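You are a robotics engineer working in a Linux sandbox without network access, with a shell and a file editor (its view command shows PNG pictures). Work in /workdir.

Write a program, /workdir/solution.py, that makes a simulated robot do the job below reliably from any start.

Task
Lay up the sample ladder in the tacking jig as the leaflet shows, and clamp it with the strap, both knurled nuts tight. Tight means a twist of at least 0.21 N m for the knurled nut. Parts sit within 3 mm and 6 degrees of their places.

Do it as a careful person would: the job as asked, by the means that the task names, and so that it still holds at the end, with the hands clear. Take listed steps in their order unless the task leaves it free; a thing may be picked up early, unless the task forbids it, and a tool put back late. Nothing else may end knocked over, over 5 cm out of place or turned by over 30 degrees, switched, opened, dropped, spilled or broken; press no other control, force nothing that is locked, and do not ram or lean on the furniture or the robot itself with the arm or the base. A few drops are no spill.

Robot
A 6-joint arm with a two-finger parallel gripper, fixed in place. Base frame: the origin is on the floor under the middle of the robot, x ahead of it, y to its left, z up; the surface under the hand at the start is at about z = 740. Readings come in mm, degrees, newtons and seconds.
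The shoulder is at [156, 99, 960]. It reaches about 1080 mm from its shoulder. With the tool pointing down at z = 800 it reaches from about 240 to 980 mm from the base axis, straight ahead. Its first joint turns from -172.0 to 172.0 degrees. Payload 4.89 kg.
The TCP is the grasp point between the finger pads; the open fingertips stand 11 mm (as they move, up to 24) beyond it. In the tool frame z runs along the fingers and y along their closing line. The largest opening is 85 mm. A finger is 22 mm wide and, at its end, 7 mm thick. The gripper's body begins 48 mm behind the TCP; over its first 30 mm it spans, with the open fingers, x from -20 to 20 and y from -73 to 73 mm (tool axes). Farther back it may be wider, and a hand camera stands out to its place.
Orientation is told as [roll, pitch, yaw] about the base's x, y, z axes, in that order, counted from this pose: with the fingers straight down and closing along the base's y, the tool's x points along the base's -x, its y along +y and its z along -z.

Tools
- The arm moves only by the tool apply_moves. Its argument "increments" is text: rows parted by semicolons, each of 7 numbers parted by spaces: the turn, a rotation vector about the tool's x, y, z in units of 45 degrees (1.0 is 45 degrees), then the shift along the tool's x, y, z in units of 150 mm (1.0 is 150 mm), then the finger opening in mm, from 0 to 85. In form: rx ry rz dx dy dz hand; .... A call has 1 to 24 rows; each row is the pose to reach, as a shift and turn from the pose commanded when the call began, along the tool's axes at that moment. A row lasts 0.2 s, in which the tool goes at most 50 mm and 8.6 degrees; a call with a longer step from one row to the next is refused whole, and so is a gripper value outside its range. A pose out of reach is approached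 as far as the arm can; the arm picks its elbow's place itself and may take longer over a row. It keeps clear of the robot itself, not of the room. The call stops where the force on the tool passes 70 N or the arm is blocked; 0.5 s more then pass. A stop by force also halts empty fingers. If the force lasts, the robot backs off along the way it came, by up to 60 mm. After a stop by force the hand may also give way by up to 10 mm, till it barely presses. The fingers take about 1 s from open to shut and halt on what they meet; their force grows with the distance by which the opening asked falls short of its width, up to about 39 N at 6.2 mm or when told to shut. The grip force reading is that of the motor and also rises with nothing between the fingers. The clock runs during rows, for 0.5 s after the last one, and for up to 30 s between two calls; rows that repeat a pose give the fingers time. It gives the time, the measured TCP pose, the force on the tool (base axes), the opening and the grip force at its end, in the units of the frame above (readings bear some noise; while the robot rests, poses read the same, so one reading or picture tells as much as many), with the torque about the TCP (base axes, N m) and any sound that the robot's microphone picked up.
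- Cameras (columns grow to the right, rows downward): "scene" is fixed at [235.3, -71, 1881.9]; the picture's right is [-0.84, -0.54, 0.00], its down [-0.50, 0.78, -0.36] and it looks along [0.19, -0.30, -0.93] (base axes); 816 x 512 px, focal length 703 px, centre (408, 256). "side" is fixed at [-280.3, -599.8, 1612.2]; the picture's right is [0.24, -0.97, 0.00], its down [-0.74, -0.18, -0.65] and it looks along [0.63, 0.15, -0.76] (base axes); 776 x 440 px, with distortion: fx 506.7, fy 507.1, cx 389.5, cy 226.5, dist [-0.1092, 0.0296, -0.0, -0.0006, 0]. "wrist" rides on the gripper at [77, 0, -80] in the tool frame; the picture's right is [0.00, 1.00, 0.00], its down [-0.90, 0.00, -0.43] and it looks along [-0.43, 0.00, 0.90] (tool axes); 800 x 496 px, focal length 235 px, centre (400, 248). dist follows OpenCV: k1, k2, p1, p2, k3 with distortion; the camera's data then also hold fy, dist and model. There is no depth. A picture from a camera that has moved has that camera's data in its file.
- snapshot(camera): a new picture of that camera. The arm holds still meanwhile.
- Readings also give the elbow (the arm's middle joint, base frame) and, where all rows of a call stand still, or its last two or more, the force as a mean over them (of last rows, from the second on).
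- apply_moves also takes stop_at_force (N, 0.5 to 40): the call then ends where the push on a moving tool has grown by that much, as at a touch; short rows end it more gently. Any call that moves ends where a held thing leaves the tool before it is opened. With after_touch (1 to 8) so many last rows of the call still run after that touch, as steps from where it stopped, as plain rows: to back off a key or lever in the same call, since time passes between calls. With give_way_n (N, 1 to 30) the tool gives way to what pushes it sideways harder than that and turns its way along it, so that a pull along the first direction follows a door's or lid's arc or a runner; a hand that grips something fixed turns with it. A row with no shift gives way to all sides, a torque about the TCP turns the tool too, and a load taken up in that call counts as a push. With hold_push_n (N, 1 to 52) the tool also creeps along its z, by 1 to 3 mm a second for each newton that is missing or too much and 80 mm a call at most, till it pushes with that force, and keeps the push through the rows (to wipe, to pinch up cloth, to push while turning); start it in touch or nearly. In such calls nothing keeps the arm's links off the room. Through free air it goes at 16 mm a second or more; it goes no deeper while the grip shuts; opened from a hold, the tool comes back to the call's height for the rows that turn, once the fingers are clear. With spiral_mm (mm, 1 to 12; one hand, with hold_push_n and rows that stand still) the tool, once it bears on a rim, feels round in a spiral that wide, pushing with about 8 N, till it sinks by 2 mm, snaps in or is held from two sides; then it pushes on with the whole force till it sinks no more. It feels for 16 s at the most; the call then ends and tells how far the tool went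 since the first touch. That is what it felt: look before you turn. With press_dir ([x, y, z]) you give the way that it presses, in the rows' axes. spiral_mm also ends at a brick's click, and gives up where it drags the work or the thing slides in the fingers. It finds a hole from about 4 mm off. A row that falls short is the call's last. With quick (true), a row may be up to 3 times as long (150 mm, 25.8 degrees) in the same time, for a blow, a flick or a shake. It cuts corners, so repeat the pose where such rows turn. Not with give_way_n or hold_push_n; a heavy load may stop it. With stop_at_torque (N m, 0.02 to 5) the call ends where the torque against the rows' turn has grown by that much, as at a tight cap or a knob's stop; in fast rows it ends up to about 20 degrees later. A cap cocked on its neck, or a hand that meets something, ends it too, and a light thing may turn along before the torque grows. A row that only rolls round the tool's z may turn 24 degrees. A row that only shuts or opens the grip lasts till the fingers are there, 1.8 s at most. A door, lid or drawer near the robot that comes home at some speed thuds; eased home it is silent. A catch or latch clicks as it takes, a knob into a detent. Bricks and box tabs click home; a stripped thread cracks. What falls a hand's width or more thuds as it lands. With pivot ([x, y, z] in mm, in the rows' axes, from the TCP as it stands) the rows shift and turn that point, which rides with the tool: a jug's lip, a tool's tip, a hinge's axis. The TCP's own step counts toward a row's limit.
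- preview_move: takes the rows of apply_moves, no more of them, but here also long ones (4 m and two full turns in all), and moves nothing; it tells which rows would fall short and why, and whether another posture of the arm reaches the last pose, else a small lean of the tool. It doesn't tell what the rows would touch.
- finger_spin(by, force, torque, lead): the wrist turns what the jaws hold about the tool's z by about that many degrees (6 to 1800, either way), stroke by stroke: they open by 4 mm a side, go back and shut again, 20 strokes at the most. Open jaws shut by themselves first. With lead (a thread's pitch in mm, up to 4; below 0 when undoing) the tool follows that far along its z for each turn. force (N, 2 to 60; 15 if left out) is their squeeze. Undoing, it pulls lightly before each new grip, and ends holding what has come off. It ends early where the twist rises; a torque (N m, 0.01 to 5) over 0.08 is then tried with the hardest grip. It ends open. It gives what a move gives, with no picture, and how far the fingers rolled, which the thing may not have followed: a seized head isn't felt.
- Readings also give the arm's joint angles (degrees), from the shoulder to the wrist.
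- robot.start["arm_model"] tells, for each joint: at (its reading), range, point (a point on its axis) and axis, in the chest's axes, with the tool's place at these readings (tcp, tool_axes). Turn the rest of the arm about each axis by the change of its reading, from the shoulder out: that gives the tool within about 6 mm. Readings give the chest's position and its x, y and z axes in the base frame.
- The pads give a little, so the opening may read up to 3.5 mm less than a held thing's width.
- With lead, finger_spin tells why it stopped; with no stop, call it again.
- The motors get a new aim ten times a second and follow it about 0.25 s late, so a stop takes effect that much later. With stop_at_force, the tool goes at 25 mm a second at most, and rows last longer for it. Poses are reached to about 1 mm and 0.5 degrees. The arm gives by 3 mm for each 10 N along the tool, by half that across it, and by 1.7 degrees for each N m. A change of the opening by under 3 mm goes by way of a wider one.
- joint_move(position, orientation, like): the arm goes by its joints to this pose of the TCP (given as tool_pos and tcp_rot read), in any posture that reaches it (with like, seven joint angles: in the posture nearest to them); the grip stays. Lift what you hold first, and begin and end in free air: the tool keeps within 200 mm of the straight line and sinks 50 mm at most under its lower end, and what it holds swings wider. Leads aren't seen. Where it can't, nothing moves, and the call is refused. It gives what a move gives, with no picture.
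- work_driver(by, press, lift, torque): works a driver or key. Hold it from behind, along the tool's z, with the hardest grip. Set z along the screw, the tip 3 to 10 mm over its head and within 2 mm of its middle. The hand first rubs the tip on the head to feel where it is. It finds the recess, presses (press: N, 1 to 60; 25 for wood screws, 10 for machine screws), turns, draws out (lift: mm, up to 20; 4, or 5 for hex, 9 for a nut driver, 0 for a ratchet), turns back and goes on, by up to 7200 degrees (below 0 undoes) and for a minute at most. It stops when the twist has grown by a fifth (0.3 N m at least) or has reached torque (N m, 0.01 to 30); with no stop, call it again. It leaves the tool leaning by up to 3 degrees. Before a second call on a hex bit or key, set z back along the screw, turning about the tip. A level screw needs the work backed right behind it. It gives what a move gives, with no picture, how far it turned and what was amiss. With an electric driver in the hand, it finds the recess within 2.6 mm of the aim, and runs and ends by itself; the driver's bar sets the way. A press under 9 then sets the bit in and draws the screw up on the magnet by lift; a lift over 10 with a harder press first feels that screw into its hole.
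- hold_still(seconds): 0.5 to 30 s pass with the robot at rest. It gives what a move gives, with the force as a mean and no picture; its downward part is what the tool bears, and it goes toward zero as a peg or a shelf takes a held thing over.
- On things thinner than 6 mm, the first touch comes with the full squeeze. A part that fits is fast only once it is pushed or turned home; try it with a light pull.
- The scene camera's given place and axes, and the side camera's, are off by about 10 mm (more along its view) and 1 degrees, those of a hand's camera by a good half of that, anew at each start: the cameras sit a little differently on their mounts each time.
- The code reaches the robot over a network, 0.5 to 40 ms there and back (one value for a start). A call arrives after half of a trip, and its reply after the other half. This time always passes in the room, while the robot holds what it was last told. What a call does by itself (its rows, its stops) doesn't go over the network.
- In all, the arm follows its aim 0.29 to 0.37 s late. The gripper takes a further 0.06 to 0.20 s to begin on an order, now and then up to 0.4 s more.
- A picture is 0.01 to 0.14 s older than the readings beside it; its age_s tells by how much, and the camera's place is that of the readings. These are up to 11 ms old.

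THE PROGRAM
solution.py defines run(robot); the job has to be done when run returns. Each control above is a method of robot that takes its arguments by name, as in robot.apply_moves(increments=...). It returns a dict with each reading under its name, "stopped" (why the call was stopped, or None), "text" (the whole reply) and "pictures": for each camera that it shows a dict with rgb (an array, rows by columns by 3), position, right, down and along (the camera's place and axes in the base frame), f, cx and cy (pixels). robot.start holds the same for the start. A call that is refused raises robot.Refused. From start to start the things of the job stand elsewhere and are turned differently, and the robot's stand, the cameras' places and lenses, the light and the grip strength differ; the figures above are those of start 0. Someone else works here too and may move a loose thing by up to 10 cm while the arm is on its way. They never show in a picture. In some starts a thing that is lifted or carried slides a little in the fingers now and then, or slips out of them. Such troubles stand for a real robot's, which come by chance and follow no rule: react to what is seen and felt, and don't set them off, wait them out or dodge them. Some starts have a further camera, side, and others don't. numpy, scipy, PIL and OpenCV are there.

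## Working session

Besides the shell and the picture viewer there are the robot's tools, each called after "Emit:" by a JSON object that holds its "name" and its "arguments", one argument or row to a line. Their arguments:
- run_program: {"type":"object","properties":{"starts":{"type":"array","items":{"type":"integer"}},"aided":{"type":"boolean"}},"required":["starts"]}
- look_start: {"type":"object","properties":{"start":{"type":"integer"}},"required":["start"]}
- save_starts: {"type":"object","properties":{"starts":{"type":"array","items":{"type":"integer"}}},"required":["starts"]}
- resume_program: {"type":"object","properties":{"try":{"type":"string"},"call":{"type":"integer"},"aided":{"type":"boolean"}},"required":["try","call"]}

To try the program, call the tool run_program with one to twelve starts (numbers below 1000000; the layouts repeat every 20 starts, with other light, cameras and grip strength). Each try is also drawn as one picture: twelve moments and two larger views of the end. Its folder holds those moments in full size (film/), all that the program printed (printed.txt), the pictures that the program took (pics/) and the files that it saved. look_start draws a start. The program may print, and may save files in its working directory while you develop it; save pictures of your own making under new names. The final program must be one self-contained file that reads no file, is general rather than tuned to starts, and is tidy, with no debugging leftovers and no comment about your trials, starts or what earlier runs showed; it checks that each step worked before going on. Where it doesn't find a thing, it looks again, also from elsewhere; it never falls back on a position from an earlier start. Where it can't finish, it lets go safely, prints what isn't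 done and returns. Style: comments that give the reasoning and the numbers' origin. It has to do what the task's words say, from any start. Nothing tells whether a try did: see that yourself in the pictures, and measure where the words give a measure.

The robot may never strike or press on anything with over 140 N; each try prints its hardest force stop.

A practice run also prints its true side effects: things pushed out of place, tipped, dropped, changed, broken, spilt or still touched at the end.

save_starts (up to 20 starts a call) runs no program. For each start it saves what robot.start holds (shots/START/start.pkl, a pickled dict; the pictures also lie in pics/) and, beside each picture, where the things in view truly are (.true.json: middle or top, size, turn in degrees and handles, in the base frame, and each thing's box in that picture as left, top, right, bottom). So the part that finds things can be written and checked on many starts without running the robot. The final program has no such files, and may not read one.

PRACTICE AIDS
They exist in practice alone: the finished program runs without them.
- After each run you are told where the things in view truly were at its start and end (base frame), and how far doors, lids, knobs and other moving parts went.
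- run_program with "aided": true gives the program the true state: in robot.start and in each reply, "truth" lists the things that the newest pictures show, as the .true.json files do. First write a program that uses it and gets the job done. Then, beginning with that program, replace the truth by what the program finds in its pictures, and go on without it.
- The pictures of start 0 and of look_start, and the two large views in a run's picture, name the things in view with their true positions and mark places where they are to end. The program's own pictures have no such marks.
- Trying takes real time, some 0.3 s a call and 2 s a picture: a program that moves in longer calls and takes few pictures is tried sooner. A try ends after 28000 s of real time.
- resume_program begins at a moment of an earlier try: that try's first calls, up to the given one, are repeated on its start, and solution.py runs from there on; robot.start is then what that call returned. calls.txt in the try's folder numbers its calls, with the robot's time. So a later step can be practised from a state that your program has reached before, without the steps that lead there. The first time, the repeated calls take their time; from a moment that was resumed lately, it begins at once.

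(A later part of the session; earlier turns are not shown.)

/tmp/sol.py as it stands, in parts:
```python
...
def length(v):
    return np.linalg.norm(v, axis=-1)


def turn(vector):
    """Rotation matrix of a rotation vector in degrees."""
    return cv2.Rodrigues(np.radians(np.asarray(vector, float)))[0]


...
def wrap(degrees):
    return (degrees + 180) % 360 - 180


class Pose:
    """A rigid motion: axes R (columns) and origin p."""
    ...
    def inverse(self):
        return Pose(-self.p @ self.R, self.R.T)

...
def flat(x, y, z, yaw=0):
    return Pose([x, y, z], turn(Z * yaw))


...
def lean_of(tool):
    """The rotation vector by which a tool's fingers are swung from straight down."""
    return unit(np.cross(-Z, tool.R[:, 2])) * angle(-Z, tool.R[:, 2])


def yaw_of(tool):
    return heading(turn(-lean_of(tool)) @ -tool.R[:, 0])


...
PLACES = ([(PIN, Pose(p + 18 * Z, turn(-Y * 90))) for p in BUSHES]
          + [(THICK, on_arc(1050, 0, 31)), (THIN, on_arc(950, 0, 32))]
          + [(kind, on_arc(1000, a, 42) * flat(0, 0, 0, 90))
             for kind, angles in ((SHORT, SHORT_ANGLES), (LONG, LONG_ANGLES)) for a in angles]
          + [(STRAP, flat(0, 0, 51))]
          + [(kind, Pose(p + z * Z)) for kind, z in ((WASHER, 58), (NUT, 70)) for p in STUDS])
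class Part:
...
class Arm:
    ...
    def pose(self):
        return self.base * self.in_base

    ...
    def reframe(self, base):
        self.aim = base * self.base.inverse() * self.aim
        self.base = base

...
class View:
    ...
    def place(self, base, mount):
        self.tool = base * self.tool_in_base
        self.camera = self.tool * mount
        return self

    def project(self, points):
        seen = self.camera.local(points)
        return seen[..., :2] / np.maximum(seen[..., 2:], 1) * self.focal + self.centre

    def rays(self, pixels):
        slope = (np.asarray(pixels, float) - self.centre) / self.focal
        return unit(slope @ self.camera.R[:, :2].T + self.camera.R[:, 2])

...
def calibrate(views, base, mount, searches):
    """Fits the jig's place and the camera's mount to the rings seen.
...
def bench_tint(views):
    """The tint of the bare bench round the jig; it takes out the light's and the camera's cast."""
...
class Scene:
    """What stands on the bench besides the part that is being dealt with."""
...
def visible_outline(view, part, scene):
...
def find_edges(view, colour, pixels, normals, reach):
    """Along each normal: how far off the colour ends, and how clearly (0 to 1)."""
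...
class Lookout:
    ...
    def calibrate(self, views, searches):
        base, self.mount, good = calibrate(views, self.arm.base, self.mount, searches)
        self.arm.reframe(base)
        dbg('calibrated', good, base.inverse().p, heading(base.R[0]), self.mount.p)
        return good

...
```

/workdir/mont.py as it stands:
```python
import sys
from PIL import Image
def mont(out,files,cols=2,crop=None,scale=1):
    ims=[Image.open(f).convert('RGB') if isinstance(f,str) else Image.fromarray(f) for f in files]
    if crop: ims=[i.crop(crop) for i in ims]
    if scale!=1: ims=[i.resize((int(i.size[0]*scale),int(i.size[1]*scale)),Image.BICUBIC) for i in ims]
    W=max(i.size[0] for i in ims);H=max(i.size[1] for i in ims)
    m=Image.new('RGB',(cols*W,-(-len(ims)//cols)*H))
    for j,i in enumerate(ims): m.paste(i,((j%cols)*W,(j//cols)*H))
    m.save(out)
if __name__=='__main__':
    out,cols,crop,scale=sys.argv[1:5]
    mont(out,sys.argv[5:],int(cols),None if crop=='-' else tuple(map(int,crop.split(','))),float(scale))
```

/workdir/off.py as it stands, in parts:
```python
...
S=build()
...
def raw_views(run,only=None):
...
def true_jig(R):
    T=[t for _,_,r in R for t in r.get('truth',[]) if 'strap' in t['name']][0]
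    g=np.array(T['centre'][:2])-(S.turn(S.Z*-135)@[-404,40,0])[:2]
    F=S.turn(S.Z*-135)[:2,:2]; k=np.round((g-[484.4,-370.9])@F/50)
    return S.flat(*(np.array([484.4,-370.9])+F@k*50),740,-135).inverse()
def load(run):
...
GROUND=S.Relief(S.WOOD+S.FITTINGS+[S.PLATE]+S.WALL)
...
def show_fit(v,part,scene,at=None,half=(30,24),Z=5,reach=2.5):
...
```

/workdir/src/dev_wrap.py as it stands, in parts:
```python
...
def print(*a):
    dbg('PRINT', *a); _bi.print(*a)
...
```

Emit:
{"name": "run_program", "arguments": {
  "starts": [0,4,11,14],
  "aided": true
}}

```text
start 0: the program crashed; ended at 537 s after 437 calls; force stops 0; side effects: none; picture: runs/007_start0/film.png
truly, at the start (base frame, mm): thick curved bar middle [759.0, -153.0, 765.0], turned -45.0 degrees; thin curved bar middle [723.0, -189.0, 764.0], turned -45.0 degrees; long end bar middle [172.0, -549.0, 764.0], turned -135.0 degrees; short cross bar middle [126.0, -508.0, 764.0], turned -135.0 degrees; short cross bar middle [146.0, -532.0, 764.0], turned -135.0 degrees; short cross bar middle [194.0, -571.0, 764.0], turned -135.0 degrees; short cross bar middle [214.0, -595.0, 764.0], turned -135.0 degrees; short cross bar middle [256.0, -641.0, 764.0], turned -135.0 degrees; short cross bar middle [282.0, -659.0, 764.0], turned -135.0 degrees; long end bar middle [236.0, -617.0, 764.0], turned -135.0 degrees; stop pin middle [263.0, -815.0, 763.0], turned -82.0 degrees; stop pin middle [576.0, -566.0, 763.0], turned -11.0 degrees; stop pin middle [513.0, -567.0, 763.0], turned 21.0 degrees; stop pin middle [119.0, -669.0, 763.0], turned 140.0 degrees; hold-down strap middle [798.0, -114.0, 763.0], turned -45.0 degrees; clamp washer middle [370.0, -650.0, 759.0], turned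 -135.0 degrees
truly, at the end (base frame, mm): thick curved bar middle [525.0, -410.0, 771.0], turned -135.0 degrees; thin curved bar middle [454.0, -341.0, 772.0], turned -135.0 degrees; long end bar middle [172.0, -549.0, 764.0], turned -135.0 degrees; short cross bar middle [126.0, -508.0, 764.0], turned -135.0 degrees; short cross bar middle [146.0, -532.0, 764.0], turned -135.0 degrees; short cross bar middle [194.0, -571.0, 764.0], turned -135.0 degrees; short cross bar middle [214.0, -595.0, 764.0], turned -135.0 degrees; short cross bar middle [256.0, -641.0, 764.0], turned -135.0 degrees; short cross bar middle [568.0, -301.0, 782.0], turned 141.0 degrees; long end bar middle [236.0, -617.0, 764.0], turned -135.0 degrees; stop pin middle [377.0, -542.0, 776.0], turned -82.0 degrees; stop pin middle [574.0, -207.0, 776.0], turned -11.0 degrees; stop pin middle [656.0, -264.0, 776.0], turned 21.0 degrees; stop pin middle [320.0, -460.0, 776.0], turned 140.0 degrees; hold-down strap middle [798.0, -114.0, 763.0], turned -45.0 degrees; clamp washer middle [370.0, -650.0, 759.0], turned -135.0 degrees
Traceback (most recent call last):
  File "solution.py", line 1571, in run
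    try: _run(_REC)
         ~~~~^^^^^^
  File "solution.py", line 1537, in run
    job.lay_up()
    ~~~~~~~~~~^^
  File "solution.py", line 1508, in lay_up
    raise GiveUp(f"no {empty[0][0].name} could be brought to its place")
<run_path>.GiveUp: no short cross bar could be brought to its place

start 4: the program crashed; ended at 693 s after 562 calls; force stops 0; side effects: none; picture: runs/007_start4/film.png
truly, at the start (base frame, mm): thick curved bar middle [794.0, -189.0, 765.0], turned -45.0 degrees; thin curved bar middle [758.0, -224.0, 764.0], turned -45.0 degrees; long end bar middle [207.0, -585.0, 764.0], turned -135.0 degrees; short cross bar middle [161.0, -543.0, 764.0], turned -135.0 degrees; short cross bar middle [181.0, -567.0, 764.0], turned -135.0 degrees; short cross bar middle [229.0, -607.0, 764.0], turned -135.0 degrees; short cross bar middle [249.0, -631.0, 764.0], turned -135.0 degrees; short cross bar middle [291.0, -677.0, 764.0], turned -135.0 degrees; short cross bar middle [317.0, -694.0, 764.0], turned -135.0 degrees; long end bar middle [271.0, -653.0, 764.0], turned -135.0 degrees; stop pin middle [578.0, -604.0, 763.0], turned -9.0 degrees; stop pin middle [635.0, -498.0, 763.0], turned -94.0 degrees; stop pin middle [350.0, -756.0, 771.0], turned -15.0 degrees; stop pin middle [401.0, -781.0, 771.0], turned -130.0 degrees; hold-down strap middle [834.0, -149.0, 763.0], turned -45.0 degrees; clamp washer middle [405.0, -685.0, 759.0], turned -135.0 degrees
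truly, at the end (base frame, mm): thick curved bar middle [560.0, -446.0, 771.0], turned -135.0 degrees; thin curved bar middle [489.0, -376.0, 772.0], turned -135.0 degrees; long end bar middle [207.0, -585.0, 764.0], turned -135.0 degrees; short cross bar middle [161.0, -543.0, 764.0], turned -135.0 degrees; short cross bar middle [181.0, -567.0, 764.0], turned -135.0 degrees; short cross bar middle [229.0, -607.0, 764.0], turned -135.0 degrees; short cross bar middle [249.0, -631.0, 764.0], turned -135.0 degrees; short cross bar middle [291.0, -677.0, 764.0], turned -135.0 degrees; short cross bar middle [598.0, -332.0, 786.0], turned -38.0 degrees; long end bar middle [271.0, -653.0, 764.0], turned -135.0 degrees; stop pin middle [691.0, -299.0, 776.0], turned -9.0 degrees; stop pin middle [609.0, -242.0, 776.0], turned -90.0 degrees; stop pin middle [356.0, -496.0, 776.0], turned -16.0 degrees; stop pin middle [413.0, -578.0, 776.0], turned -163.0 degrees; hold-down strap middle [834.0, -149.0, 763.0], turned -45.0 degrees; clamp washer middle [405.0, -685.0, 759.0], turned -135.0 degrees
Setback with a stop pin: the stop pin did not go into its place
Setback with a stop pin: stopped in row 9: the held thing left the tool; the commanded pose is now the measured one
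Setback with a thin curved bar: the thin curved bar did not go into its place
Traceback (most recent call last):
  File "solution.py", line 1571, in run
    try: _run(_REC)
         ~~~~^^^^^^
  File "solution.py", line 1537, in run
    job.lay_up()
    ~~~~~~~~~~^^
  File "solution.py", line 1508, in lay_up
    raise GiveUp(f"no {empty[0][0].name} could be brought to its place")
<run_path>.GiveUp: no short cross bar could be brought to its place

start 11: the program crashed; ended at 762 s after 588 calls; force stops 0; side effects: none; picture: runs/007_start11/film.png
truly, at the start (base frame, mm): thick curved bar middle [900.0, -83.0, 765.0], turned -45.0 degrees; thin curved bar middle [864.0, -118.0, 764.0], turned -45.0 degrees; long end bar middle [314.0, -479.0, 764.0], turned -136.0 degrees; short cross bar middle [267.0, -437.0, 764.0], turned -135.0 degrees; short cross bar middle [287.0, -461.0, 764.0], turned -135.0 degrees; short cross bar middle [335.0, -500.0, 764.0], turned -135.0 degrees; short cross bar middle [340.0, -541.0, 764.0], turned -135.0 degrees; short cross bar middle [396.0, -570.0, 764.0], turned -135.0 degrees; short cross bar middle [423.0, -588.0, 764.0], turned -135.0 degrees; long end bar middle [377.0, -546.0, 764.0], turned -135.0 degrees; stop pin middle [513.0, -812.0, 763.0], turned 57.0 degrees; stop pin middle [596.0, -538.0, 763.0], turned -49.0 degrees; stop pin middle [634.0, -737.0, 763.0], turned 39.0 degrees; stop pin middle [651.0, -535.0, 763.0], turned -122.0 degrees; hold-down strap middle [940.0, -43.0, 763.0], turned -45.0 degrees; clamp washer middle [511.0, -579.0, 759.0], turned -135.0 degrees
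truly, at the end (base frame, mm): thick curved bar middle [666.0, -340.0, 771.0], turned -135.0 degrees; thin curved bar middle [595.0, -269.0, 772.0], turned -135.0 degrees; long end bar middle [314.0, -479.0, 764.0], turned -136.0 degrees; short cross bar middle [267.0, -437.0, 764.0], turned -135.0 degrees; short cross bar middle [287.0, -461.0, 764.0], turned -135.0 degrees; short cross bar middle [335.0, -500.0, 764.0], turned -135.0 degrees; short cross bar middle [340.0, -541.0, 764.0], turned -135.0 degrees; short cross bar middle [396.0, -570.0, 764.0], turned -135.0 degrees; short cross bar middle [727.0, -244.0, 787.0], turned 141.0 degrees; long end bar middle [377.0, -546.0, 764.0], turned -135.0 degrees; stop pin middle [519.0, -472.0, 776.0], turned 58.0 degrees; stop pin middle [797.0, -193.0, 776.0], turned -50.0 degrees; stop pin middle [462.0, -390.0, 776.0], turned 35.0 degrees; stop pin middle [715.0, -136.0, 776.0], turned -124.0 degrees; hold-down strap middle [940.0, -43.0, 763.0], turned -45.0 degrees; clamp washer middle [511.0, -579.0, 759.0], turned -135.0 degrees
Setback with a stop pin: the stop pin did not go into its place
Setback with a thick curved bar: stopped in row 8: the held thing left the tool; the commanded pose is now the measured one
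Traceback (most recent call last):
  File "solution.py", line 1571, in run
    try: _run(_REC)
         ~~~~^^^^^^
  File "solution.py", line 1537, in run
    job.lay_up()
    ~~~~~~~~~~^^
  File "solution.py", line 1508, in lay_up
    raise GiveUp(f"no {empty[0][0].name} could be brought to its place")
<run_path>.GiveUp: no short cross bar could be brought to its place

start 14: the program crashed; ended at 710 s after 425 calls; force stops 0; side effects: none; picture: runs/007_start14/film.png
truly, at the start (base frame, mm): thick curved bar middle [865.0, -118.0, 765.0], turned -45.0 degrees; thin curved bar middle [829.0, -154.0, 764.0], turned -45.0 degrees; long end bar middle [278.0, -514.0, 764.0], turned -135.0 degrees; short cross bar middle [232.0, -472.0, 764.0], turned -135.0 degrees; short cross bar middle [239.0, -508.0, 764.0], turned -135.0 degrees; short cross bar middle [300.0, -536.0, 764.0], turned -135.0 degrees; short cross bar middle [320.0, -560.0, 764.0], turned -135.0 degrees; short cross bar middle [362.0, -606.0, 764.0], turned -135.0 degrees; short cross bar middle [388.0, -624.0, 764.0], turned -135.0 degrees; long end bar middle [342.0, -582.0, 764.0], turned -135.0 degrees; stop pin middle [348.0, -342.0, 763.0], turned -3.0 degrees; stop pin middle [561.0, -854.0, 763.0], turned 140.0 degrees; stop pin middle [575.0, -701.0, 763.0], turned 136.0 degrees; stop pin middle [152.0, -613.0, 763.0], turned 24.0 degrees; hold-down strap middle [904.0, -78.0, 763.0], turned -45.0 degrees; clamp washer middle [476.0, -614.0, 759.0], turned -135.0 degrees
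truly, at the end (base frame, mm): thick curved bar middle [865.0, -118.0, 765.0], turned -45.0 degrees; thin curved bar middle [829.0, -154.0, 764.0], turned -45.0 degrees; long end bar middle [278.0, -514.0, 764.0], turned -135.0 degrees; short cross bar middle [232.0, -472.0, 764.0], turned -135.0 degrees; short cross bar middle [239.0, -508.0, 764.0], turned -135.0 degrees; short cross bar middle [300.0, -536.0, 764.0], turned -135.0 degrees; short cross bar middle [320.0, -560.0, 764.0], turned -135.0 degrees; short cross bar middle [362.0, -606.0, 764.0], turned -135.0 degrees; short cross bar middle [388.0, -624.0, 764.0], turned -135.0 degrees; long end bar middle [342.0, -582.0, 764.0], turned -135.0 degrees; stop pin middle [842.0, -305.0, 763.0], turned -11.0 degrees; stop pin middle [730.0, -415.0, 763.0], turned 142.0 degrees; stop pin middle [809.0, -340.0, 763.0], turned 140.0 degrees; stop pin middle [691.0, -159.0, 776.0], turned 33.0 degrees; hold-down strap middle [904.0, -78.0, 763.0], turned -45.0 degrees; clamp washer middle [476.0, -614.0, 759.0], turned -135.0 degrees
Setback with a stop pin: the stop pin did not go into its place
Setback with a stop pin: the stop pin did not go into its place
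Setback with a stop pin: the stop pin did not go into its place
Setback with a stop pin: the stop pin did not go into its place
Setback with a stop pin: the stop pin did not go into its place
Setback with a stop pin: the stop pin did not go into its place
Setback with a stop pin: the stop pin did not stay where it was put
Setback with a stop pin: the stop pin did not stay where it was put
Setback with a stop pin: the stop pin did not go into its place
Setback with a stop pin: the stop pin did not stay where it was put
Traceback (most recent call last):
  File "solution.py", line 1571, in run
    try: _run(_REC)
         ~~~~^^^^^^
  File "solution.py", line 1537, in run
    job.lay_up()
    ~~~~~~~~~~^^
  File "solution.py", line 1508, in lay_up
    raise GiveUp(f"no {empty[0][0].name} could be brought to its place")
<run_path>.GiveUp: no stop pin could be brought to its place
```

```bash
cd /workdir && grep -v cand runs/007_start0/log.txt | cut -c1-200 | head -150
```

```text
6 calibrated 8 [ 481.9 -369.   739.5] -134.96 [ 77.   0. -80.]
22 calibrated 44 [ 484.5 -370.8  739.7] -134.98 [ 73.8   0.3 -80.3]
46 leaflet [ 48.6 251.3   0. ] 0.08
55 tip [(0.0, 1.0), (0.0, -1.0)]
55 tip [(0.0, -1.0), (0.0, 1.0)]
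55 tip [(0.0, 1.0), (0.0, -1.0)]
55 tip [(0.0, 1.0), (0.0, -1.0)]
55 found stop pin [array([469.3, -47.5,  28.2]), array([470.4, 157.2,  28.6]), array([118.4, 158.3,  28.6]), array([ 73.8, 202.8,  28.7])] missing 0
55 found knurled nut [array([306.9, 244.2,   9.8]), array([166.6, 190. ,   9.8])] missing 0
55 found strap [array([-404. ,   40.2,   22.7])] missing 0
55 found thick curved bar [array([-356.1,   40.3,   24.5])] missing 0
55 found thin curved bar [array([-305.3,   40.2,   22.8])] missing 0
55 found long end bar [array([347.1, -94.9,  24.1]), array([350.2,  -2. ,  24. ])] missing 0
55 found short cross bar [array([ 349.7, -157. ,   23. ]), array([350.4, -32.7,  22.5]), array([ 352.8, -125.9,   22.9]), array([347.1, -64.1,  22.4]), array([353.1,  28.8,  23.2]), array([346.8,  59.
55 found washer [array([325.9, 116.3,  18.5]), array([277.9, 116.2,  18.4])] missing 0
55 ==== place 0 stop pin attempt 1 t 67.8
55 plan stop pin [ 73.8 202.8  28.7] True 0.0 ((90, 3, 0, 0), 0, 6) 34 28 [-179.3  -53.1   41.5] [(90, 0), (90, 0)]
59 confirm stop pin [ 73.8 202.8  28.7] [ 73.7 202.9  27.9] [ 0.7  0.1 -0.2] 1.0
59 plan stop pin [ 73.7 202.9  27.9] True 0.0 ((90, 3, 0, 0), 0, 6) 34 28 [-179.3  -53.1   41.5] [(90, 0), (90, 0)]
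61 last look [ 0.3 -0.  -0. ] 1.0
64 gripped 15.7 [ 0.2 -0.2 -1.1] [ 0.4 -0.  -0.1]
69 in hand [-0.  0.  0.] [-0.  -0.1  0. ] 1.0
70 over [ 0.2  0.1 18.9] [ 0.1 -0.  -0. ]
71 lowered [-0.1  0.3 -0.6] [-0.5, -0.1, -0.1] [-0.04, 0.01, 0.02] 15.7
78 confirm stop pin [-179.3  -53.1   41.5] [-179.4  -53.1   40.7] [ 0.9 -0.3  1.2] 0.97
78 ==== place 1 stop pin attempt 1 t 116.9
78 plan stop pin [118.4 158.3  28.6] True 0.0 ((90, 3, 0, 0), 0, 6) 34 28 [-197.1   45.3   41.5] [(90, 0), (90, 0)]
82 confirm stop pin [118.4 158.3  28.6] [118.5 158.5  27.9] [ 0.7 -0.3  0.1] 0.95
82 plan stop pin [118.5 158.5  27.9] True 0.0 ((90, 3, 0, 0), 0, 6) 34 28 [-197.1   45.3   41.5] [(90, 0), (90, 0)]
84 last look [-0.2 -0.  -0. ] 1.0
87 gripped 16.2 [0.4 0.1 0.3] [-0.2  0.1  0. ]
92 in hand [-0.2  0.   0. ] [ 0.  -0.1  0. ] 1.0
93 over [-0.4  0.2 19.2] [ 0.1 -0.1 -0. ]
94 lowered [ 0.2  0.1 -0.4] [0.6, 0.1, 0.7] [0.01, -0.03, 0.02] 16.2
101 confirm stop pin [-197.1   45.3   41.5] [-196.8   45.6   40.8] [ 0.6 -0.4  2. ] 0.97
101 ==== place 2 stop pin attempt 1 t 146.0
101 plan stop pin [469.3 -47.5  28.2] True 0.0 ((90, 3, 0, 0), 0, 6) 34 28 [179.3 -53.1  41.5] [(90, 0), (90, 0)]
105 confirm stop pin [469.3 -47.5  28.2] [468.8 -47.4  27.5] [0.6 0.4 0.3] 0.97
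105 plan stop pin [468.8 -47.4  27.5] True 0.0 ((90, 3, 0, 0), 0, 6) 34 28 [179.3 -53.1  41.5] [(90, 0), (90, 0)]
107 last look [ 0.4  0.3 -0. ] 1.0
110 gripped 16.0 [-0.7 -0.2  1.1] [-0.1  0.1  0. ]
115 in hand [-0.7  0.   0. ] [ 0.  -0.1  0. ] 1.0
116 over [ 0.7  0.1 18.7] [-0.   0.1 -0. ]
117 lowered [ 0.1 -0.1 -1. ] [0.2, -0.4, 0.3] [-0.02, -0.03, 0.01] 16.0
124 confirm stop pin [179.3 -53.1  41.5] [179.2 -53.2  40.7] [0.7 0.7 0.4] 0.95
124 ==== place 3 stop pin attempt 1 t 179.4
124 plan stop pin [470.4 157.2  28.6] True 0.0 ((90, 3, 0, 0), 0, 6) 34 28 [197.1  45.3  41.5] [(90, 0), (90, 0)]
128 confirm stop pin [470.4 157.2  28.6] [470.2 157.1  27.9] [ 0.6  0.1 -0.4] 1.0
128 plan stop pin [470.2 157.1  27.9] True 0.0 ((90, 3, 0, 0), 0, 6) 34 28 [197.1  45.3  41.5] [(90, 0), (90, 0)]
130 last look [-0.  -0.2 -0. ] 1.0
133 gripped 15.4 [-0.2 -0.3  1.2] [ 0.1 -0.1  0. ]
137 in hand [-0.2 -0.   0. ] [ 0.  -0.1  0. ] 1.0
138 over [ 0.1  0.2 20.2] [ 0.  -0.1 -0. ]
139 lowered [-0.2 -0.2 -0.6] [-0.7, 0.1, -0.7] [0.03, -0.01, 0.0] 15.4
146 confirm stop pin [197.1  45.3  41.5] [197.1  45.3  40.7] [ 0.8 -0.1 -0.2] 1.0
146 ==== place 4 thick curved bar attempt 1 t 206.8
146 plan thick curved bar [-356.1   40.3   24.5] True 0.3 ((0, 0, 0, 0), 0, 6) 32 26 [ 0. 64. 31.] [(90, 0), (0, 0)]
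154 confirm thick curved bar [-356.1   40.3   24.5] [-356.    40.2   25. ] [ 0.1  6.7 -0. ] 0.78
154 plan thick curved bar [-356.    40.2   25. ] True 0.3 ((0, 0, 0, 0), 0, 6) 32 26 [ 0. 64. 31.] [(90, 0), (0, 0)]
156 last look [-0.4  0.5 -0. ] 0.69
159 gripped 14.7 [ 1.2 -0.9  0.1] [ 0.  -0.  -0.1]
164 in hand [0.1 0.1 0. ] [ 0.  -0.1  0. ] 0.41
165 over [ 0.6 -0.5 42.8] [ 0.1 -0.  -0.2]
166 lowered [-0.8  0.   0.1] [0.7, 0.0, -3.1] [-0.04, 0.0, 0.08] 14.7
177 confirm thick curved bar [ 0. 64. 31.] [-0.9 64.5 29.9] [ 4.  -0.1 -0.1] 0.84
177 ==== place 5 thin curved bar attempt 1 t 248.2
177 plan thin curved bar [-305.3   40.2   22.8] True 5.5 ((0, 0, 0, 0), 0, 3) 30 17.0 [  0. -36.  32.] [(90, 0), (0, 0)]
185 confirm thin curved bar [-305.3   40.2   22.8] [-304.9   40.    22.9] [0.1 3.1 0.2] 0.74
185 plan thin curved bar [-304.9   40.    22.9] True 5.5 ((0, 0, 0, 0), 0, 3) 30 17.0 [  0. -36.  32.] [(90, 0), (0, 0)]
187 last look [-0.4 -0.2 -0. ] 0.69
191 gripped 12.5 [-0.1 -0.7  0.2] [0.1 0.1 0.1]
195 in hand [ 0.2 -0.1  0. ] [ 0.  -0.1 -0. ] 0.65
196 over [ 0.  -0.5 42. ] [-0.  -0.  -0.1]
197 lowered [ 0.5  0.5 -1.4] [0.2, 0.0, -3.6] [0.0, 0.03, -0.01] 12.5
208 confirm thin curved bar [  0. -36.  32.] [  0.9 -35.3  31.2] [ 3.7 -0.2 -0.1] 0.8
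208 ==== place 6 short cross bar attempt 1 t 289.0
208 plan short cross bar [346.8  59.9  23.2] True 0.3 ((0, 0, 0, 0), 0, 6) 26 20 [-108.9    8.1   42. ] [(180, 0), (96, 0)]
213 confirm short cross bar [346.8  59.9  23.2] [347.1  60.3  22.9] [-0.6 -0.6 -0. ] 0.94
213 plan short cross bar [347.1  60.3  22.9] True 0.3 ((0, 0, 0, 0), 0, 6) 26 20 [-108.9    8.1   42. ] [(180, 0), (96, 0)]
215 last look [ 0.1 -0.1 -0. ] 0.96
218 gripped 7.4 [ 0.8 -1.   0.2] [ 0.2 -0.1  0. ]
224 in hand [-0.3  0.   0. ] [ 0. -0. -0.] 0.75
225 over [-0.1  0.4 16.3] [ 0.  -0.1 -0.1]
226 lowered [-0.1  0.8 -1. ] [0.1, 0.5, 0.7] [0.0, -0.02, 0.04] 7.4
233 confirm short cross bar [-108.9    8.1   42. ] [-109.2   10.3   38.5] [-0.3  0.   0. ] 0.95
233 ==== place 6 short cross bar attempt 2 t 323.0
233 plan short cross bar [-109.2   10.3   38.5] True 0.0 ((0, 0, 0, 0), 0, 6) 26 20 [-108.9    8.1   42. ] [(96, 0), (96, 0)]
237 confirm short cross bar [-109.2   10.3   38.5] [-109.2   10.7   38.4] [-0.5 -0.1 -0. ] 0.97
237 plan short cross bar [-109.2   10.7   38.4] True 0.0 ((0, 0, 0, 0), 0, 6) 26 20 [-108.9    8.1   42. ] [(96, 0), (96, 0)]
239 last look [-0.2  0.8 -0. ] 0.83
243 gripped 7.7 [-0.5  0.1 -0.2] [ 0.1 -0.  -0.5]
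247 in hand [-0.9  0.2 -0. ] [ 0.  -0.1  0. ] 0.82
248 over [-0.  -0.3 17.3] [ 0.1  0.4 -0.1]
249 lowered [-0.   0.5 -2.8] [2.3, -2.1, -0.4] [-0.03, 0.02, 0.0] 7.7
256 confirm short cross bar [-108.9    8.1   42. ] [-109.2    8.4   38.5] [-0.3 -0.   0.1] 0.97
256 ==== place 6 short cross bar attempt 3 t 347.2
256 plan short cross bar [-109.2    8.4   38.5] True 0.0 ((0, 0, 0, 0), 0, 6) 26 20 [-108.9    8.1   42. ] [(96, 0), (96, 0)]
260 confirm short cross bar [-109.2    8.4   38.5] [-109.1    8.7   38.4] [-0.3 -0.1 -0. ] 0.99
260 plan short cross bar [-109.1    8.7   38.4] True 0.0 ((0, 0, 0, 0), 0, 6) 26 20 [-108.9    8.1   42. ] [(96, 0), (96, 0)]
262 last look [-0.3  1.3 -0. ] 0.82
265 gripped 7.4 [-0.8  0.5 -0. ] [ 0. -0. -0.]
269 in hand [-2.2  0.1 -0. ] [-0.  -0.1  0. ] 0.84
270 over [ 0.1  0.3 17.3] [ 0.   0.  -0.1]
271 lowered [-0.3  0.9 -3.8] [1.4, -1.1, 1.2] [-0.02, 0.0, -0.01] 7.4
278 confirm short cross bar [-108.9    8.1   42. ] [-109.6   10.9   38.4] [-0.3 -0.1  0.1] 0.96
278 ==== place 6 short cross bar attempt 4 t 370.3
278 plan short cross bar [-109.6   10.9   38.4] True 0.0 ((0, 0, 0, 0), 0, 6) 26 20 [-108.9    8.1   42. ] [(96, 0), (96, 0)]
282 confirm short cross bar [-109.6   10.9   38.4] [-109.1    9.4   38.7] [-0.5 -0.  -0. ] 0.97
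282 plan short cross bar [-109.1    9.4   38.7] True 0.0 ((0, 0, 0, 0), 0, 6) 26 20 [-108.9    8.1   42. ] [(96, 0), (96, 0)]
284 last look [ 0.  -1.1 -0. ] 0.9
287 gripped 7.8 [-0.8 -1.2  1. ] [-0.1  0.1  0.1]
291 in hand [-0.9  0.1 -0. ] [-0.  -0.1  0. ] 0.8
292 over [-0.4  0.3 17.4] [-0.1  0.1  0.1]
293 lowered [0.1 0.1 3.1] [0.1, 0.9, -0.4] [-0.03, 0.02, -0.03] 7.8
295 over [-0.6 -0.9  8.1] [-0.1  0.1  0.1]
296 lowered [-0.3  2.4 -2.3] [0.0, 1.0, 2.0] [-0.09, -0.13, -0.02] 7.8
303 confirm short cross bar [-108.9    8.1   42. ] [-109.3   10.6   38.7] [-0.4  0.   0.1] 0.98
303 ==== place 6 short cross bar attempt 5 t 396.5
303 plan short cross bar [-109.3   10.6   38.7] True 0.0 ((0, 0, 0, 0), 0, 6) 26 20 [-108.9    8.1   42. ] [(96, 0), (96, 0)]
307 confirm short cross bar [-109.3   10.6   38.7] [-109.1    9.6   38.5] [-0.4 -0.   0. ] 0.98
307 plan short cross bar [-109.1    9.6   38.5] True 0.0 ((0, 0, 0, 0), 0, 6) 26 20 [-108.9    8.1   42. ] [(96, 0), (96, 0)]
309 last look [-0.3 -1.5 -0. ] 0.73
312 gripped 7.6 [-1.  -0.6  0.8] [ 0.1 -0.2 -0. ]
316 in hand [-1.9 -0.   0. ] [ 0. -0. -0.] 0.83
317 over [-0.7  0.7 17.2] [ 0.  -0.1  0.1]
318 lowered [ 0.3  0.2 -0.3] [-0.2, 0.5, -0.5] [0.01, 0.02, -0.03] 7.6
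325 confirm short cross bar [-108.9    8.1   42. ] [-109.1    8.4   38.7] [-0.4 -0.1 -0.2] 0.96
325 ==== place 6 short cross bar attempt 6 t 419.5
325 plan short cross bar [-109.1    8.4   38.7] True 0.0 ((0, 0, 0, 0), 0, 6) 26 20 [-108.9    8.1   42. ] [(96, 0), (96, 0)]
329 confirm short cross bar [-109.1    8.4   38.7] [-109.3    9.1   38.8] [-0.3 -0.   0. ] 0.98
329 plan short cross bar [-109.3    9.1   38.8] True 0.0 ((0, 0, 0, 0), 0, 6) 26 20 [-108.9    8.1   42. ] [(96, 0), (96, 0)]
331 last look [ 0.  -0.9 -0. ] 0.76
334 gripped 7.7 [-0.3  0.5  0.7] [ 0.2  0.1 -0. ]
338 in hand [-2.5  0.  -0. ] [-0.  -0.1  0. ] 0.81
339 over [ 0.  -0.1 16.9] [ 0.  -0.1  0.1]
340 lowered [-0.5  0.2 -3.3] [0.5, 0.2, -0.4] [0.03, 0.0, -0.03] 7.7
347 confirm short cross bar [-108.9    8.1   42. ] [-109.2    5.    38.8] [-0.3 -0.2  0. ] 0.98
347 ==== place 6 short cross bar attempt 7 t 443.5
347 plan short cross bar [-109.2    5.    38.8] True 0.0 ((0, 0, 0, 0), 0, 6) 26 20 [-108.9    8.1   42. ] [(96, 0), (96, 0)]
351 confirm short cross bar [-109.2    5.    38.8] [-109.2    5.    38.5] [-0.5 -0.   0. ] 0.95
351 plan short cross bar [-109.2    5.    38.5] True 0.0 ((0, 0, 0, 0), 0, 6) 26 20 [-108.9    8.1   42. ] [(96, 0), (96, 0)]
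353 last look [ 0.1  0.6 -0. ] 0.64
357 gripped 7.7 [-0.7 -0.5  0.8] [ 0.  -0.2  0.1]
361 in hand [-2.3  0.1  0. ] [ 0.  -0.1  0. ] 0.78
362 over [-0.1  0.5 17.1] [ 0.   0.  -0.1]
363 lowered [ 0.7  0.2 -0.5] [-0.4, 1.5, 1.1] [0.03, 0.07, 0.0] 7.7
370 confirm short cross bar [-108.9    8.1   42. ] [-108.2    8.6   38.9] [-0.3 -0.   0.2] 0.97
370 ==== place 6 short cross bar attempt 8 t 467.4
370 plan short cross bar [-108.2    8.6   38.9] True 0.0 ((0, 0, 0, 0), 0, 6) 26 20 [-108.9    8.1   42. ] [(96, 0), (96, 0)]
374 confirm short cross bar [-108.2    8.6   38.9] [-108.5    8.9   38.5] [-0.5  0.  -0. ] 0.95
```

```bash
cd /workdir && cat > rr.py <<'EOF'
"""Replay helpers for whole runs: views placed with the run's own calibration."""
from off import *
def loadrun(run):
    views,R,arm=raw_views(run); cf=f'/workdir/runs/{run}/cal.pkl'
    b,m,tint=pickle.load(open(cf,'rb')) if os.path.exists(cf) else (None,None,None)
    if b is None:
        tj=true_jig(R); k=[i for i,v in enumerate(views) if v.n<=22][-9:]
        vs=[views[i] for i in k]
        b,m,g=S.calibrate(vs,tj,S.MOUNT,(14,4,2)); tint=S.bench_tint(vs)
        b,m=[(x.p,x.R) for x in (b,m)]
        pickle.dump((b,m,tint),open(cf,'wb'))
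    b,m=S.Pose(*b),S.Pose(*m)
    for v in views: v.place(b,m); v.bench_tint=tint
    arm.reframe(b)
    return {v.n:v for v in views},R,arm
def tj_of(arm):
    g=arm.base.inverse().p[:2]; F=S.turn(S.Z*-135)[:2,:2]; k=np.round((g-[484.4,-370.9])@F/50)
    return S.flat(*(np.array([484.4,-370.9])+F@k*50),740,-135).inverse()
def truth(R,n,arm,name=''):
    tj=tj_of(arm)
    return [(t['name'],tj(t['centre']),S.wrap(t['yaw']+135),t['tilt']) for t in R[n][2].get('truth',[]) if name in t['name']]
def calls(R,arm,a,b):
    for n in range(a,min(b+1,len(R))):
        name,kw,r=R[n]
        if 'tool_pos' not in r: print(n,name,r.get('refused','')); continue
        arm.reply=r; P=arm.pose
        o={k:v for k,v in kw.items() if k not in('increments','press_dir')}
        rows=kw['increments'].split(';') if 'increments' in kw else []
        print(n,name[:6],len(rows),o or '',round(r['time_s']),P.p,round(S.yaw_of(P)),S.lean_of(P)[:2],'w',r['grip_width'],'F',r['ft_force'],(r['stopped'] or '')[:90])
def crop(v,p,half=(100,70),Z=2):
    c=np.round(v.project(np.asarray(p,float))).astype(int); o=c-half
    return cv2.warpAffine(v.rgb,np.array([[Z,0,-Z*o[0]],[0,Z,-Z*o[1]]],float),(int(2*half[0]*Z),int(2*half[1]*Z)),flags=cv2.INTER_CUBIC)
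EOF
cat > t20.py <<'EOF'
from rr import *
V,R,arm=loadrun('007_start0')
for n in (233,256,278,303,325,347,370):
    print(n,[t for t in truth(R,n,arm,'short') if t[1][0]<0])
p=S.Part(S.SHORT,S.PLACES[6][1]); sc=S.Scene(GROUND,[],[S.Part(k,q) for k,q in S.PLACES[:6]])
mont('/tmp/a.png',[show_fit(V[n],p,sc,half=(60,130),Z=3) [:780] for n in (231,233,239,347)],4)
EOF
python3 t20.py
```

```text
233 [('short cross bar', array([-109.2,    9. ,   42. ]), -84.0, 0)]
256 [('short cross bar', array([-109.2,    7.6,   42. ]), -84.0, 0)]
278 [('short cross bar', array([-109.2,    7.6,   42. ]), -84.0, 0)]
303 [('short cross bar', array([-108.5,    8.3,   42. ]), -84.0, 0)]
325 [('short cross bar', array([-109.2,    7.6,   42. ]), -84.0, 0)]
347 [('short cross bar', array([-110. ,    6.9,   42. ]), -84.0, 0)]
370 [('short cross bar', array([-108.5,    8.3,   42. ]), -84.0, 0)]
```

View /tmp/a.png

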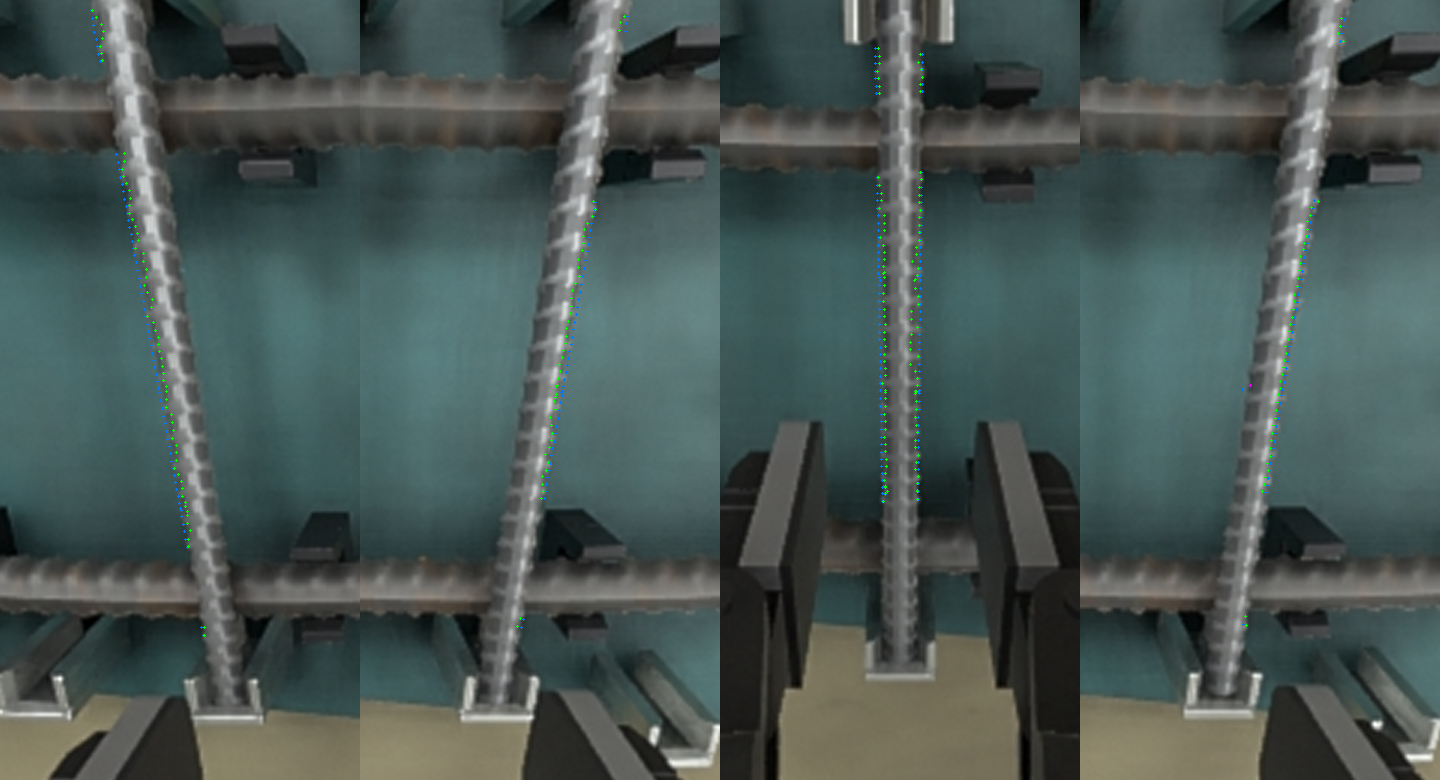

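```bash
cd /workdir && cat > t21.py <<'EOF'
from rr import *
import collections
acc=collections.defaultdict(list)
for run in ('007_start0','007_start4','007_start11'):
    V,R,arm=loadrun(run)
    for n,v in V.items():
        if n<55: continue
        T=truth(R,n,arm)
        parts=[]
        for name,p,yaw,tilt in T:
            k=KINDS.get(name)
            if k in (S.SHORT,S.LONG) and tilt==0: parts.append(S.Part(k,S.flat(*p,yaw)))
            if k in (S.THICK,S.THIN) and abs(p[0])<3 and p[2]<34: parts.append(S.Part(k,dict((a,b) for a,b in S.PLACES)[k]))
        for p in parts:
            if S.length(p.pose.p[:2]-v.tool.p[:2])>p.kind.half+30: continue
            sc=S.Scene(GROUND,[],[q for q in parts if q is not p])
            p.kind.is_round=False
            pts,nn=S.visible_outline(v,p,sc); p.kind.is_round=True
            if len(pts)<10: continue
            px=v.project(pts); m,d=S.find_edges(v,p.kind.colour,px,nn,4)
            up=(v.rays(px+nn)-v.rays(px))[:,2]*v.focal
            bs=np.column_stack([((v.project(pts+e)-px)*nn).sum(1) for e in np.eye(3)])
            mm=m/S.length(bs); ok=(abs(bs@p.pose.R[:,0])<0.25*S.length(bs))
            for a,b,c in zip(up[ok],mm[ok],d[ok]): acc[p.kind.name,'jig' if abs(p.pose.p[0])<220 else 'rack',int(np.clip(np.round(a/0.25),-2,2))].append((b,c>0.3))
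for k in sorted(acc):
    a=np.array(acc[k]); g=a[a[:,1]>0,0]
    print(k,len(a),round(a[:,1].mean(),2),np.percentile(g,[25,50,75]).round(2).tolist())
EOF
python3 t21.py; grep -v cand runs/007_start14/log.txt | cut -c1-200 | head -80
```

```text
('long end bar', 'rack', -2) 339 0.99 [-1.08, -0.68, -0.27]
('long end bar', 'rack', -1) 749 0.99 [-1.03, -0.57, -0.1]
('long end bar', 'rack', 0) 2245 0.99 [-0.84, -0.32, 0.23]
('long end bar', 'rack', 1) 641 0.98 [-0.5, 0.04, 0.47]
('long end bar', 'rack', 2) 525 0.99 [-0.57, -0.2, 0.1]
('short cross bar', 'jig', -1) 3398 1.0 [-1.2, -0.85, -0.57]
('short cross bar', 'jig', 0) 2878 1.0 [-1.05, -0.68, -0.34]
('short cross bar', 'jig', 1) 3233 1.0 [-1.37, -1.05, -0.66]
('short cross bar', 'rack', -2) 515 0.98 [-1.39, -1.08, -0.63]
('short cross bar', 'rack', -1) 2617 0.99 [-0.96, -0.6, -0.18]
('short cross bar', 'rack', 0) 1652 1.0 [-0.98, -0.45, 0.04]
('short cross bar', 'rack', 1) 2941 1.0 [-0.78, -0.42, -0.0]
('short cross bar', 'rack', 2) 672 1.0 [-0.59, -0.16, 0.14]
('thick curved bar', 'jig', -2) 11717 0.89 [-2.92, -2.36, -1.82]
('thick curved bar', 'jig', -1) 10202 0.95 [-2.59, -2.06, -1.59]
('thick curved bar', 'jig', 0) 96 0.99 [-1.52, -0.83, 0.28]
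('thick curved bar', 'jig', 1) 5170 1.0 [-0.61, -0.02, 0.58]
('thick curved bar', 'jig', 2) 7286 0.98 [-0.72, -0.01, 0.44]
('thin curved bar', 'jig', -2) 2 1.0 [-0.76, -0.69, -0.63]
('thin curved bar', 'jig', -1) 7658 0.99 [-1.22, -0.72, -0.23]
('thin curved bar', 'jig', 0) 28258 0.95 [-1.11, -0.58, -0.11]
('thin curved bar', 'jig', 1) 11520 0.98 [-0.45, -0.07, 0.21]
('thin curved bar', 'jig', 2) 6 1.0 [-0.1, 0.37, 0.44]
6 calibrated 8 [ 590.7 -322.4  743. ] -134.99 [ 77.   0. -80.]
22 calibrated 30 [ 596.1 -330.7  739.9] -134.99 [ 67.3  -1.9 -77. ]
46 leaflet [-16.7 235.4   0. ] 1.21
54 tip [(0.0, -1.0), (0.0, 1.0)]
54 tip [(0.0, -1.0), (0.0, 1.0)]
54 tip [(0.43, -1.0), (0.36, 1.0)]
54 tip [(0.0, 1.0), (0.0, -1.0)]
54 found stop pin [array([ 506.4, -114.4,   28.3]), array([269.9, 247.4,  28.4]), array([388.1, 346.2,  27.8]), array([ 176.1, -167.1,   28.7])] missing 0
54 found knurled nut [array([175.9, 190.7,   9.8]), array([118.6, 185.5,   9.8])] missing 0
54 found strap [array([-404. ,   40.1,   22.5])] missing 0
54 found thick curved bar [array([-356.2,   40.2,   24.2])] missing 0
54 found thin curved bar [array([-305.3,   40.2,   23.1])] missing 0
54 found long end bar [array([350.2,  -1.8,  23.9]), array([347. , -94.9,  23.8])] missing 0
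54 found short cross bar [array([ 350.2, -157. ,   23.2]), array([ 371.3, -126.9,   22.7]), array([347. ,  60.1,  23.8]), array([352.9,  29. ,  23.6]), array([350.3, -32.8,  23.5]), array([347.2, -63.
54 found washer [array([278. , 116.1,  18.3]), array([326.1, 116.3,  18.7])] missing 0
54 ==== place 0 stop pin attempt 1 t 66.0
54 plan stop pin [ 176.1 -167.1   28.7] True 0.0 ((90, 3, 0, 0), 0, 6) 34 28 [-179.3  -53.1   41.5] [(90, 0), (90, 0)]
58 confirm stop pin [ 176.1 -167.1   28.7] [ 176.5 -166.7   27.2] [ 1.  -0.7  0.3] 0.91
58 plan stop pin [ 176.5 -166.7   27.2] True 0.0 ((90, 3, 0, 0), 0, 6) 34 28 [-179.3  -53.1   41.5] [(90, 0), (90, 0)]
60 last look [-0.2  0.  -0. ] 0.98
63 gripped 15.7 [ 0.8  0.2 -1.7] [ 0.2  0.1 -0.3]
69 in hand [ 0.1 -0.   0. ] [-0. -0. -0.] 0.09
70 over [-0.2  0.2 19.6] [ 0.2  0.2 -0.2]
71 lowered [-0.4  0.7  9.6] [-0.1, -0.1, -1.4] [0.0, 0.03, -0.02] 15.7
72 spiral [-0.2  1.2  9.8] None
73 PRINT Setback with a stop pin: the stop pin did not go into its place
77 over [-0.1 -0.2  8.6] [0.3 0.1 0. ]
78 lowered [-0.6  0.3 -1.5] [-0.1, -0.3, 0.3] [-0.01, -0.04, 0.01] 15.7
92 confirm thick curved bar [-356.2   40.2   24.2] [-356.1   39.7   24.2] [ 0.3  1.4 -0.2] 0.94
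92 confirm thin curved bar [-305.3   40.2   23.1] [-305.9   39.4   21.5] [ 1.4  3.  -0.5] 0.88
92 confirm stop pin [-180.6  156.3   27.2] [-188.1  156.    27.4] [ 0.7  0.6 -0.6] 0.96
92 ==== place 0 stop pin attempt 2 t 153.0
92 plan stop pin [269.9 247.4  28.4] True 0.0 ((90, 3, 0, 0), 0, 6) 34 28 [-179.3  -53.1   41.5] [(90, 0), (90, 0)]
96 confirm stop pin [269.9 247.4  28.4] [269.5 247.7  27.4] [0.9 1.3 0.4] 0.95
96 plan stop pin [269.5 247.7  27.4] True 0.0 ((90, 3, 0, 0), 0, 6) 34 28 [-179.3  -53.1   41.5] [(90, 0), (90, 0)]
98 last look [ 0.4  0.1 -0. ] 1.0
101 gripped 16.2 [ 0.3 -1.   1.4] [-0.   0.1  0. ]
107 in hand [ 1. -0.  0.] [ 0. -0. -0.] 0.1
108 over [-0.2 -0.4 18.9] [-0.  0. -0.]
109 lowered [ 0.6 -0.4  9.7] [0.1, 0.6, 0.2] [0.01, -0.01, 0.02] 16.2
110 spiral [-0.3  0.1 10. ] None
111 PRINT Setback with a stop pin: the stop pin did not go into its place
116 over [ 0.3 -0.2 30.2] [ 0. -0.  0.]
117 lowered [ 0.2 -0.9 -1.3] [-0.4, -0.9, 0.4] [-0.02, 0.0, 0.01] 16.2
131 confirm thin curved bar [-305.9   39.4   21.5] [-304.    39.4   23.7] [-1.1  2.5  0.8] 0.9
131 confirm stop pin [-188.1  156.    27.4] [-188.1  155.8   27.9] [0.3 2.  1.8] 0.92
131 confirm stop pin [-131.8  155.1   27.4] [-139.1  155.1   27.3] [ 0.8 -0.  -0.6] 0.91
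131 ==== place 0 stop pin attempt 3 t 226.2
131 plan stop pin [ 506.4 -114.4   28.3] True 0.0 ((90, 3, 0, 0), 0, 6) 34 28 [-179.3  -53.1   41.5] [(90, 0), (90, 0)]
135 confirm stop pin [ 506.4 -114.4   28.3] [ 506.  -113.9   27. ] [ 0.4  0.9 -3.3] 0.93
135 plan stop pin [ 506.  -113.9   27. ] True 0.0 ((90, 3, 0, 0), 0, 6) 34 28 [-179.3  -53.1   41.5] [(90, 0), (90, 0)]
137 last look [ 0.3  0.1 -0. ] 1.0
140 gripped 15.9 [0.8 0.  0.1] [-0.   0.1  0.2]
147 in hand [-0.6  0.  -0. ] [-0.  0. -0.] 0.1
148 over [-0.3  0.2 19.8] [-0.  -0.   0.3]
149 lowered [0.8 0.5 9.7] [-0.4, -0.6, -0.2] [-0.01, -0.02, -0.01] 15.9
150 spiral [0.1 0.8 9.6] None
151 PRINT Setback with a stop pin: the stop pin did not go into its place
156 over [ 0.6  0.4 28.6] [ 0.2 -0.  -0. ]
157 lowered [-0.2 -1.  -1.9] [0.9, -0.4, -0.1] [-0.02, 0.0, 0.0] 15.9
171 confirm stop pin [-188.1  155.8   27.9] [-188.1  155.6   28.3] [-0.1  2.7  0.3] 0.95
171 confirm stop pin [-139.1  155.1   27.3] [-139.5  154.9   27.8] [0.3 1.9 0.7] 0.9
171 confirm stop pin [-84.2 155.   26.9] [-91.7 154.9  27.3] [ 1.7  0.6 -3.5] 0.85
171 ==== place 0 stop pin attempt 4 t 304.4
171 plan stop pin [388.1 346.2  27.8] True 7.02 ((55, 3, 0, 0), 0, 6) 34 28 [-179.3  -53.1   41.5] [(90, 35), (90, 35)]
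175 confirm stop pin [388.1 346.2  27.8] [387.8 347.8  26.4] [1.6 0.1 0.4] 0.77
175 plan stop pin [387.8 347.8  26.4] True 7.02 ((55, 3, 0, 0), 0, 6) 34 28 [-179.3  -53.1   41.5] [(90, 35), (90, 35)]
177 last look [0.2 1.2 0. ] 1.0
180 gripped 15.9 [-0.3 -0.2 -0.3] [-0.2  0.1  0.2]
186 in hand [-1.4 -0.  -0. ] [-0. -0.  0.] 0.11
187 over [ 0.5  0.5 20. ] [-0.   0.2 -0.1]
188 lowered [0.2 0.7 8.8] [0.1, 0.5, -0.2] [-0.05, -0.03, -0.01] 15.9
189 spiral [-0.6  1.3  8.9] None
190 PRINT Setback with a stop pin: the stop pin did not go into its place
195 over [ 0.7  0.1 32.8] [ 0.1 -0.  -0.1]
196 lowered [ 0.6  0.7 -2.2] [-0.4, 0.0, 0.4] [-0.04, -0.03, 0.03] 15.9
210 confirm knurled nut [118.6 185.5   9.8] [118.7 185.6   9.7] [ 2.4 -2.2 -1.4] 0.98
210 confirm stop pin [-188.1  155.6   28.3] [-188.4  155.8   28. ] [ 0.1  2.8 -2.9] 0.98
210 confirm stop pin [-139.5  154.9   27.8] [-139.7  155.    27.9] [0.1 2.8 1.7] 0.93
210 confirm stop pin [-91.7 154.9  27.3] [-92.1 154.8  27.4] [0.2 2.  0.7] 0.88
```

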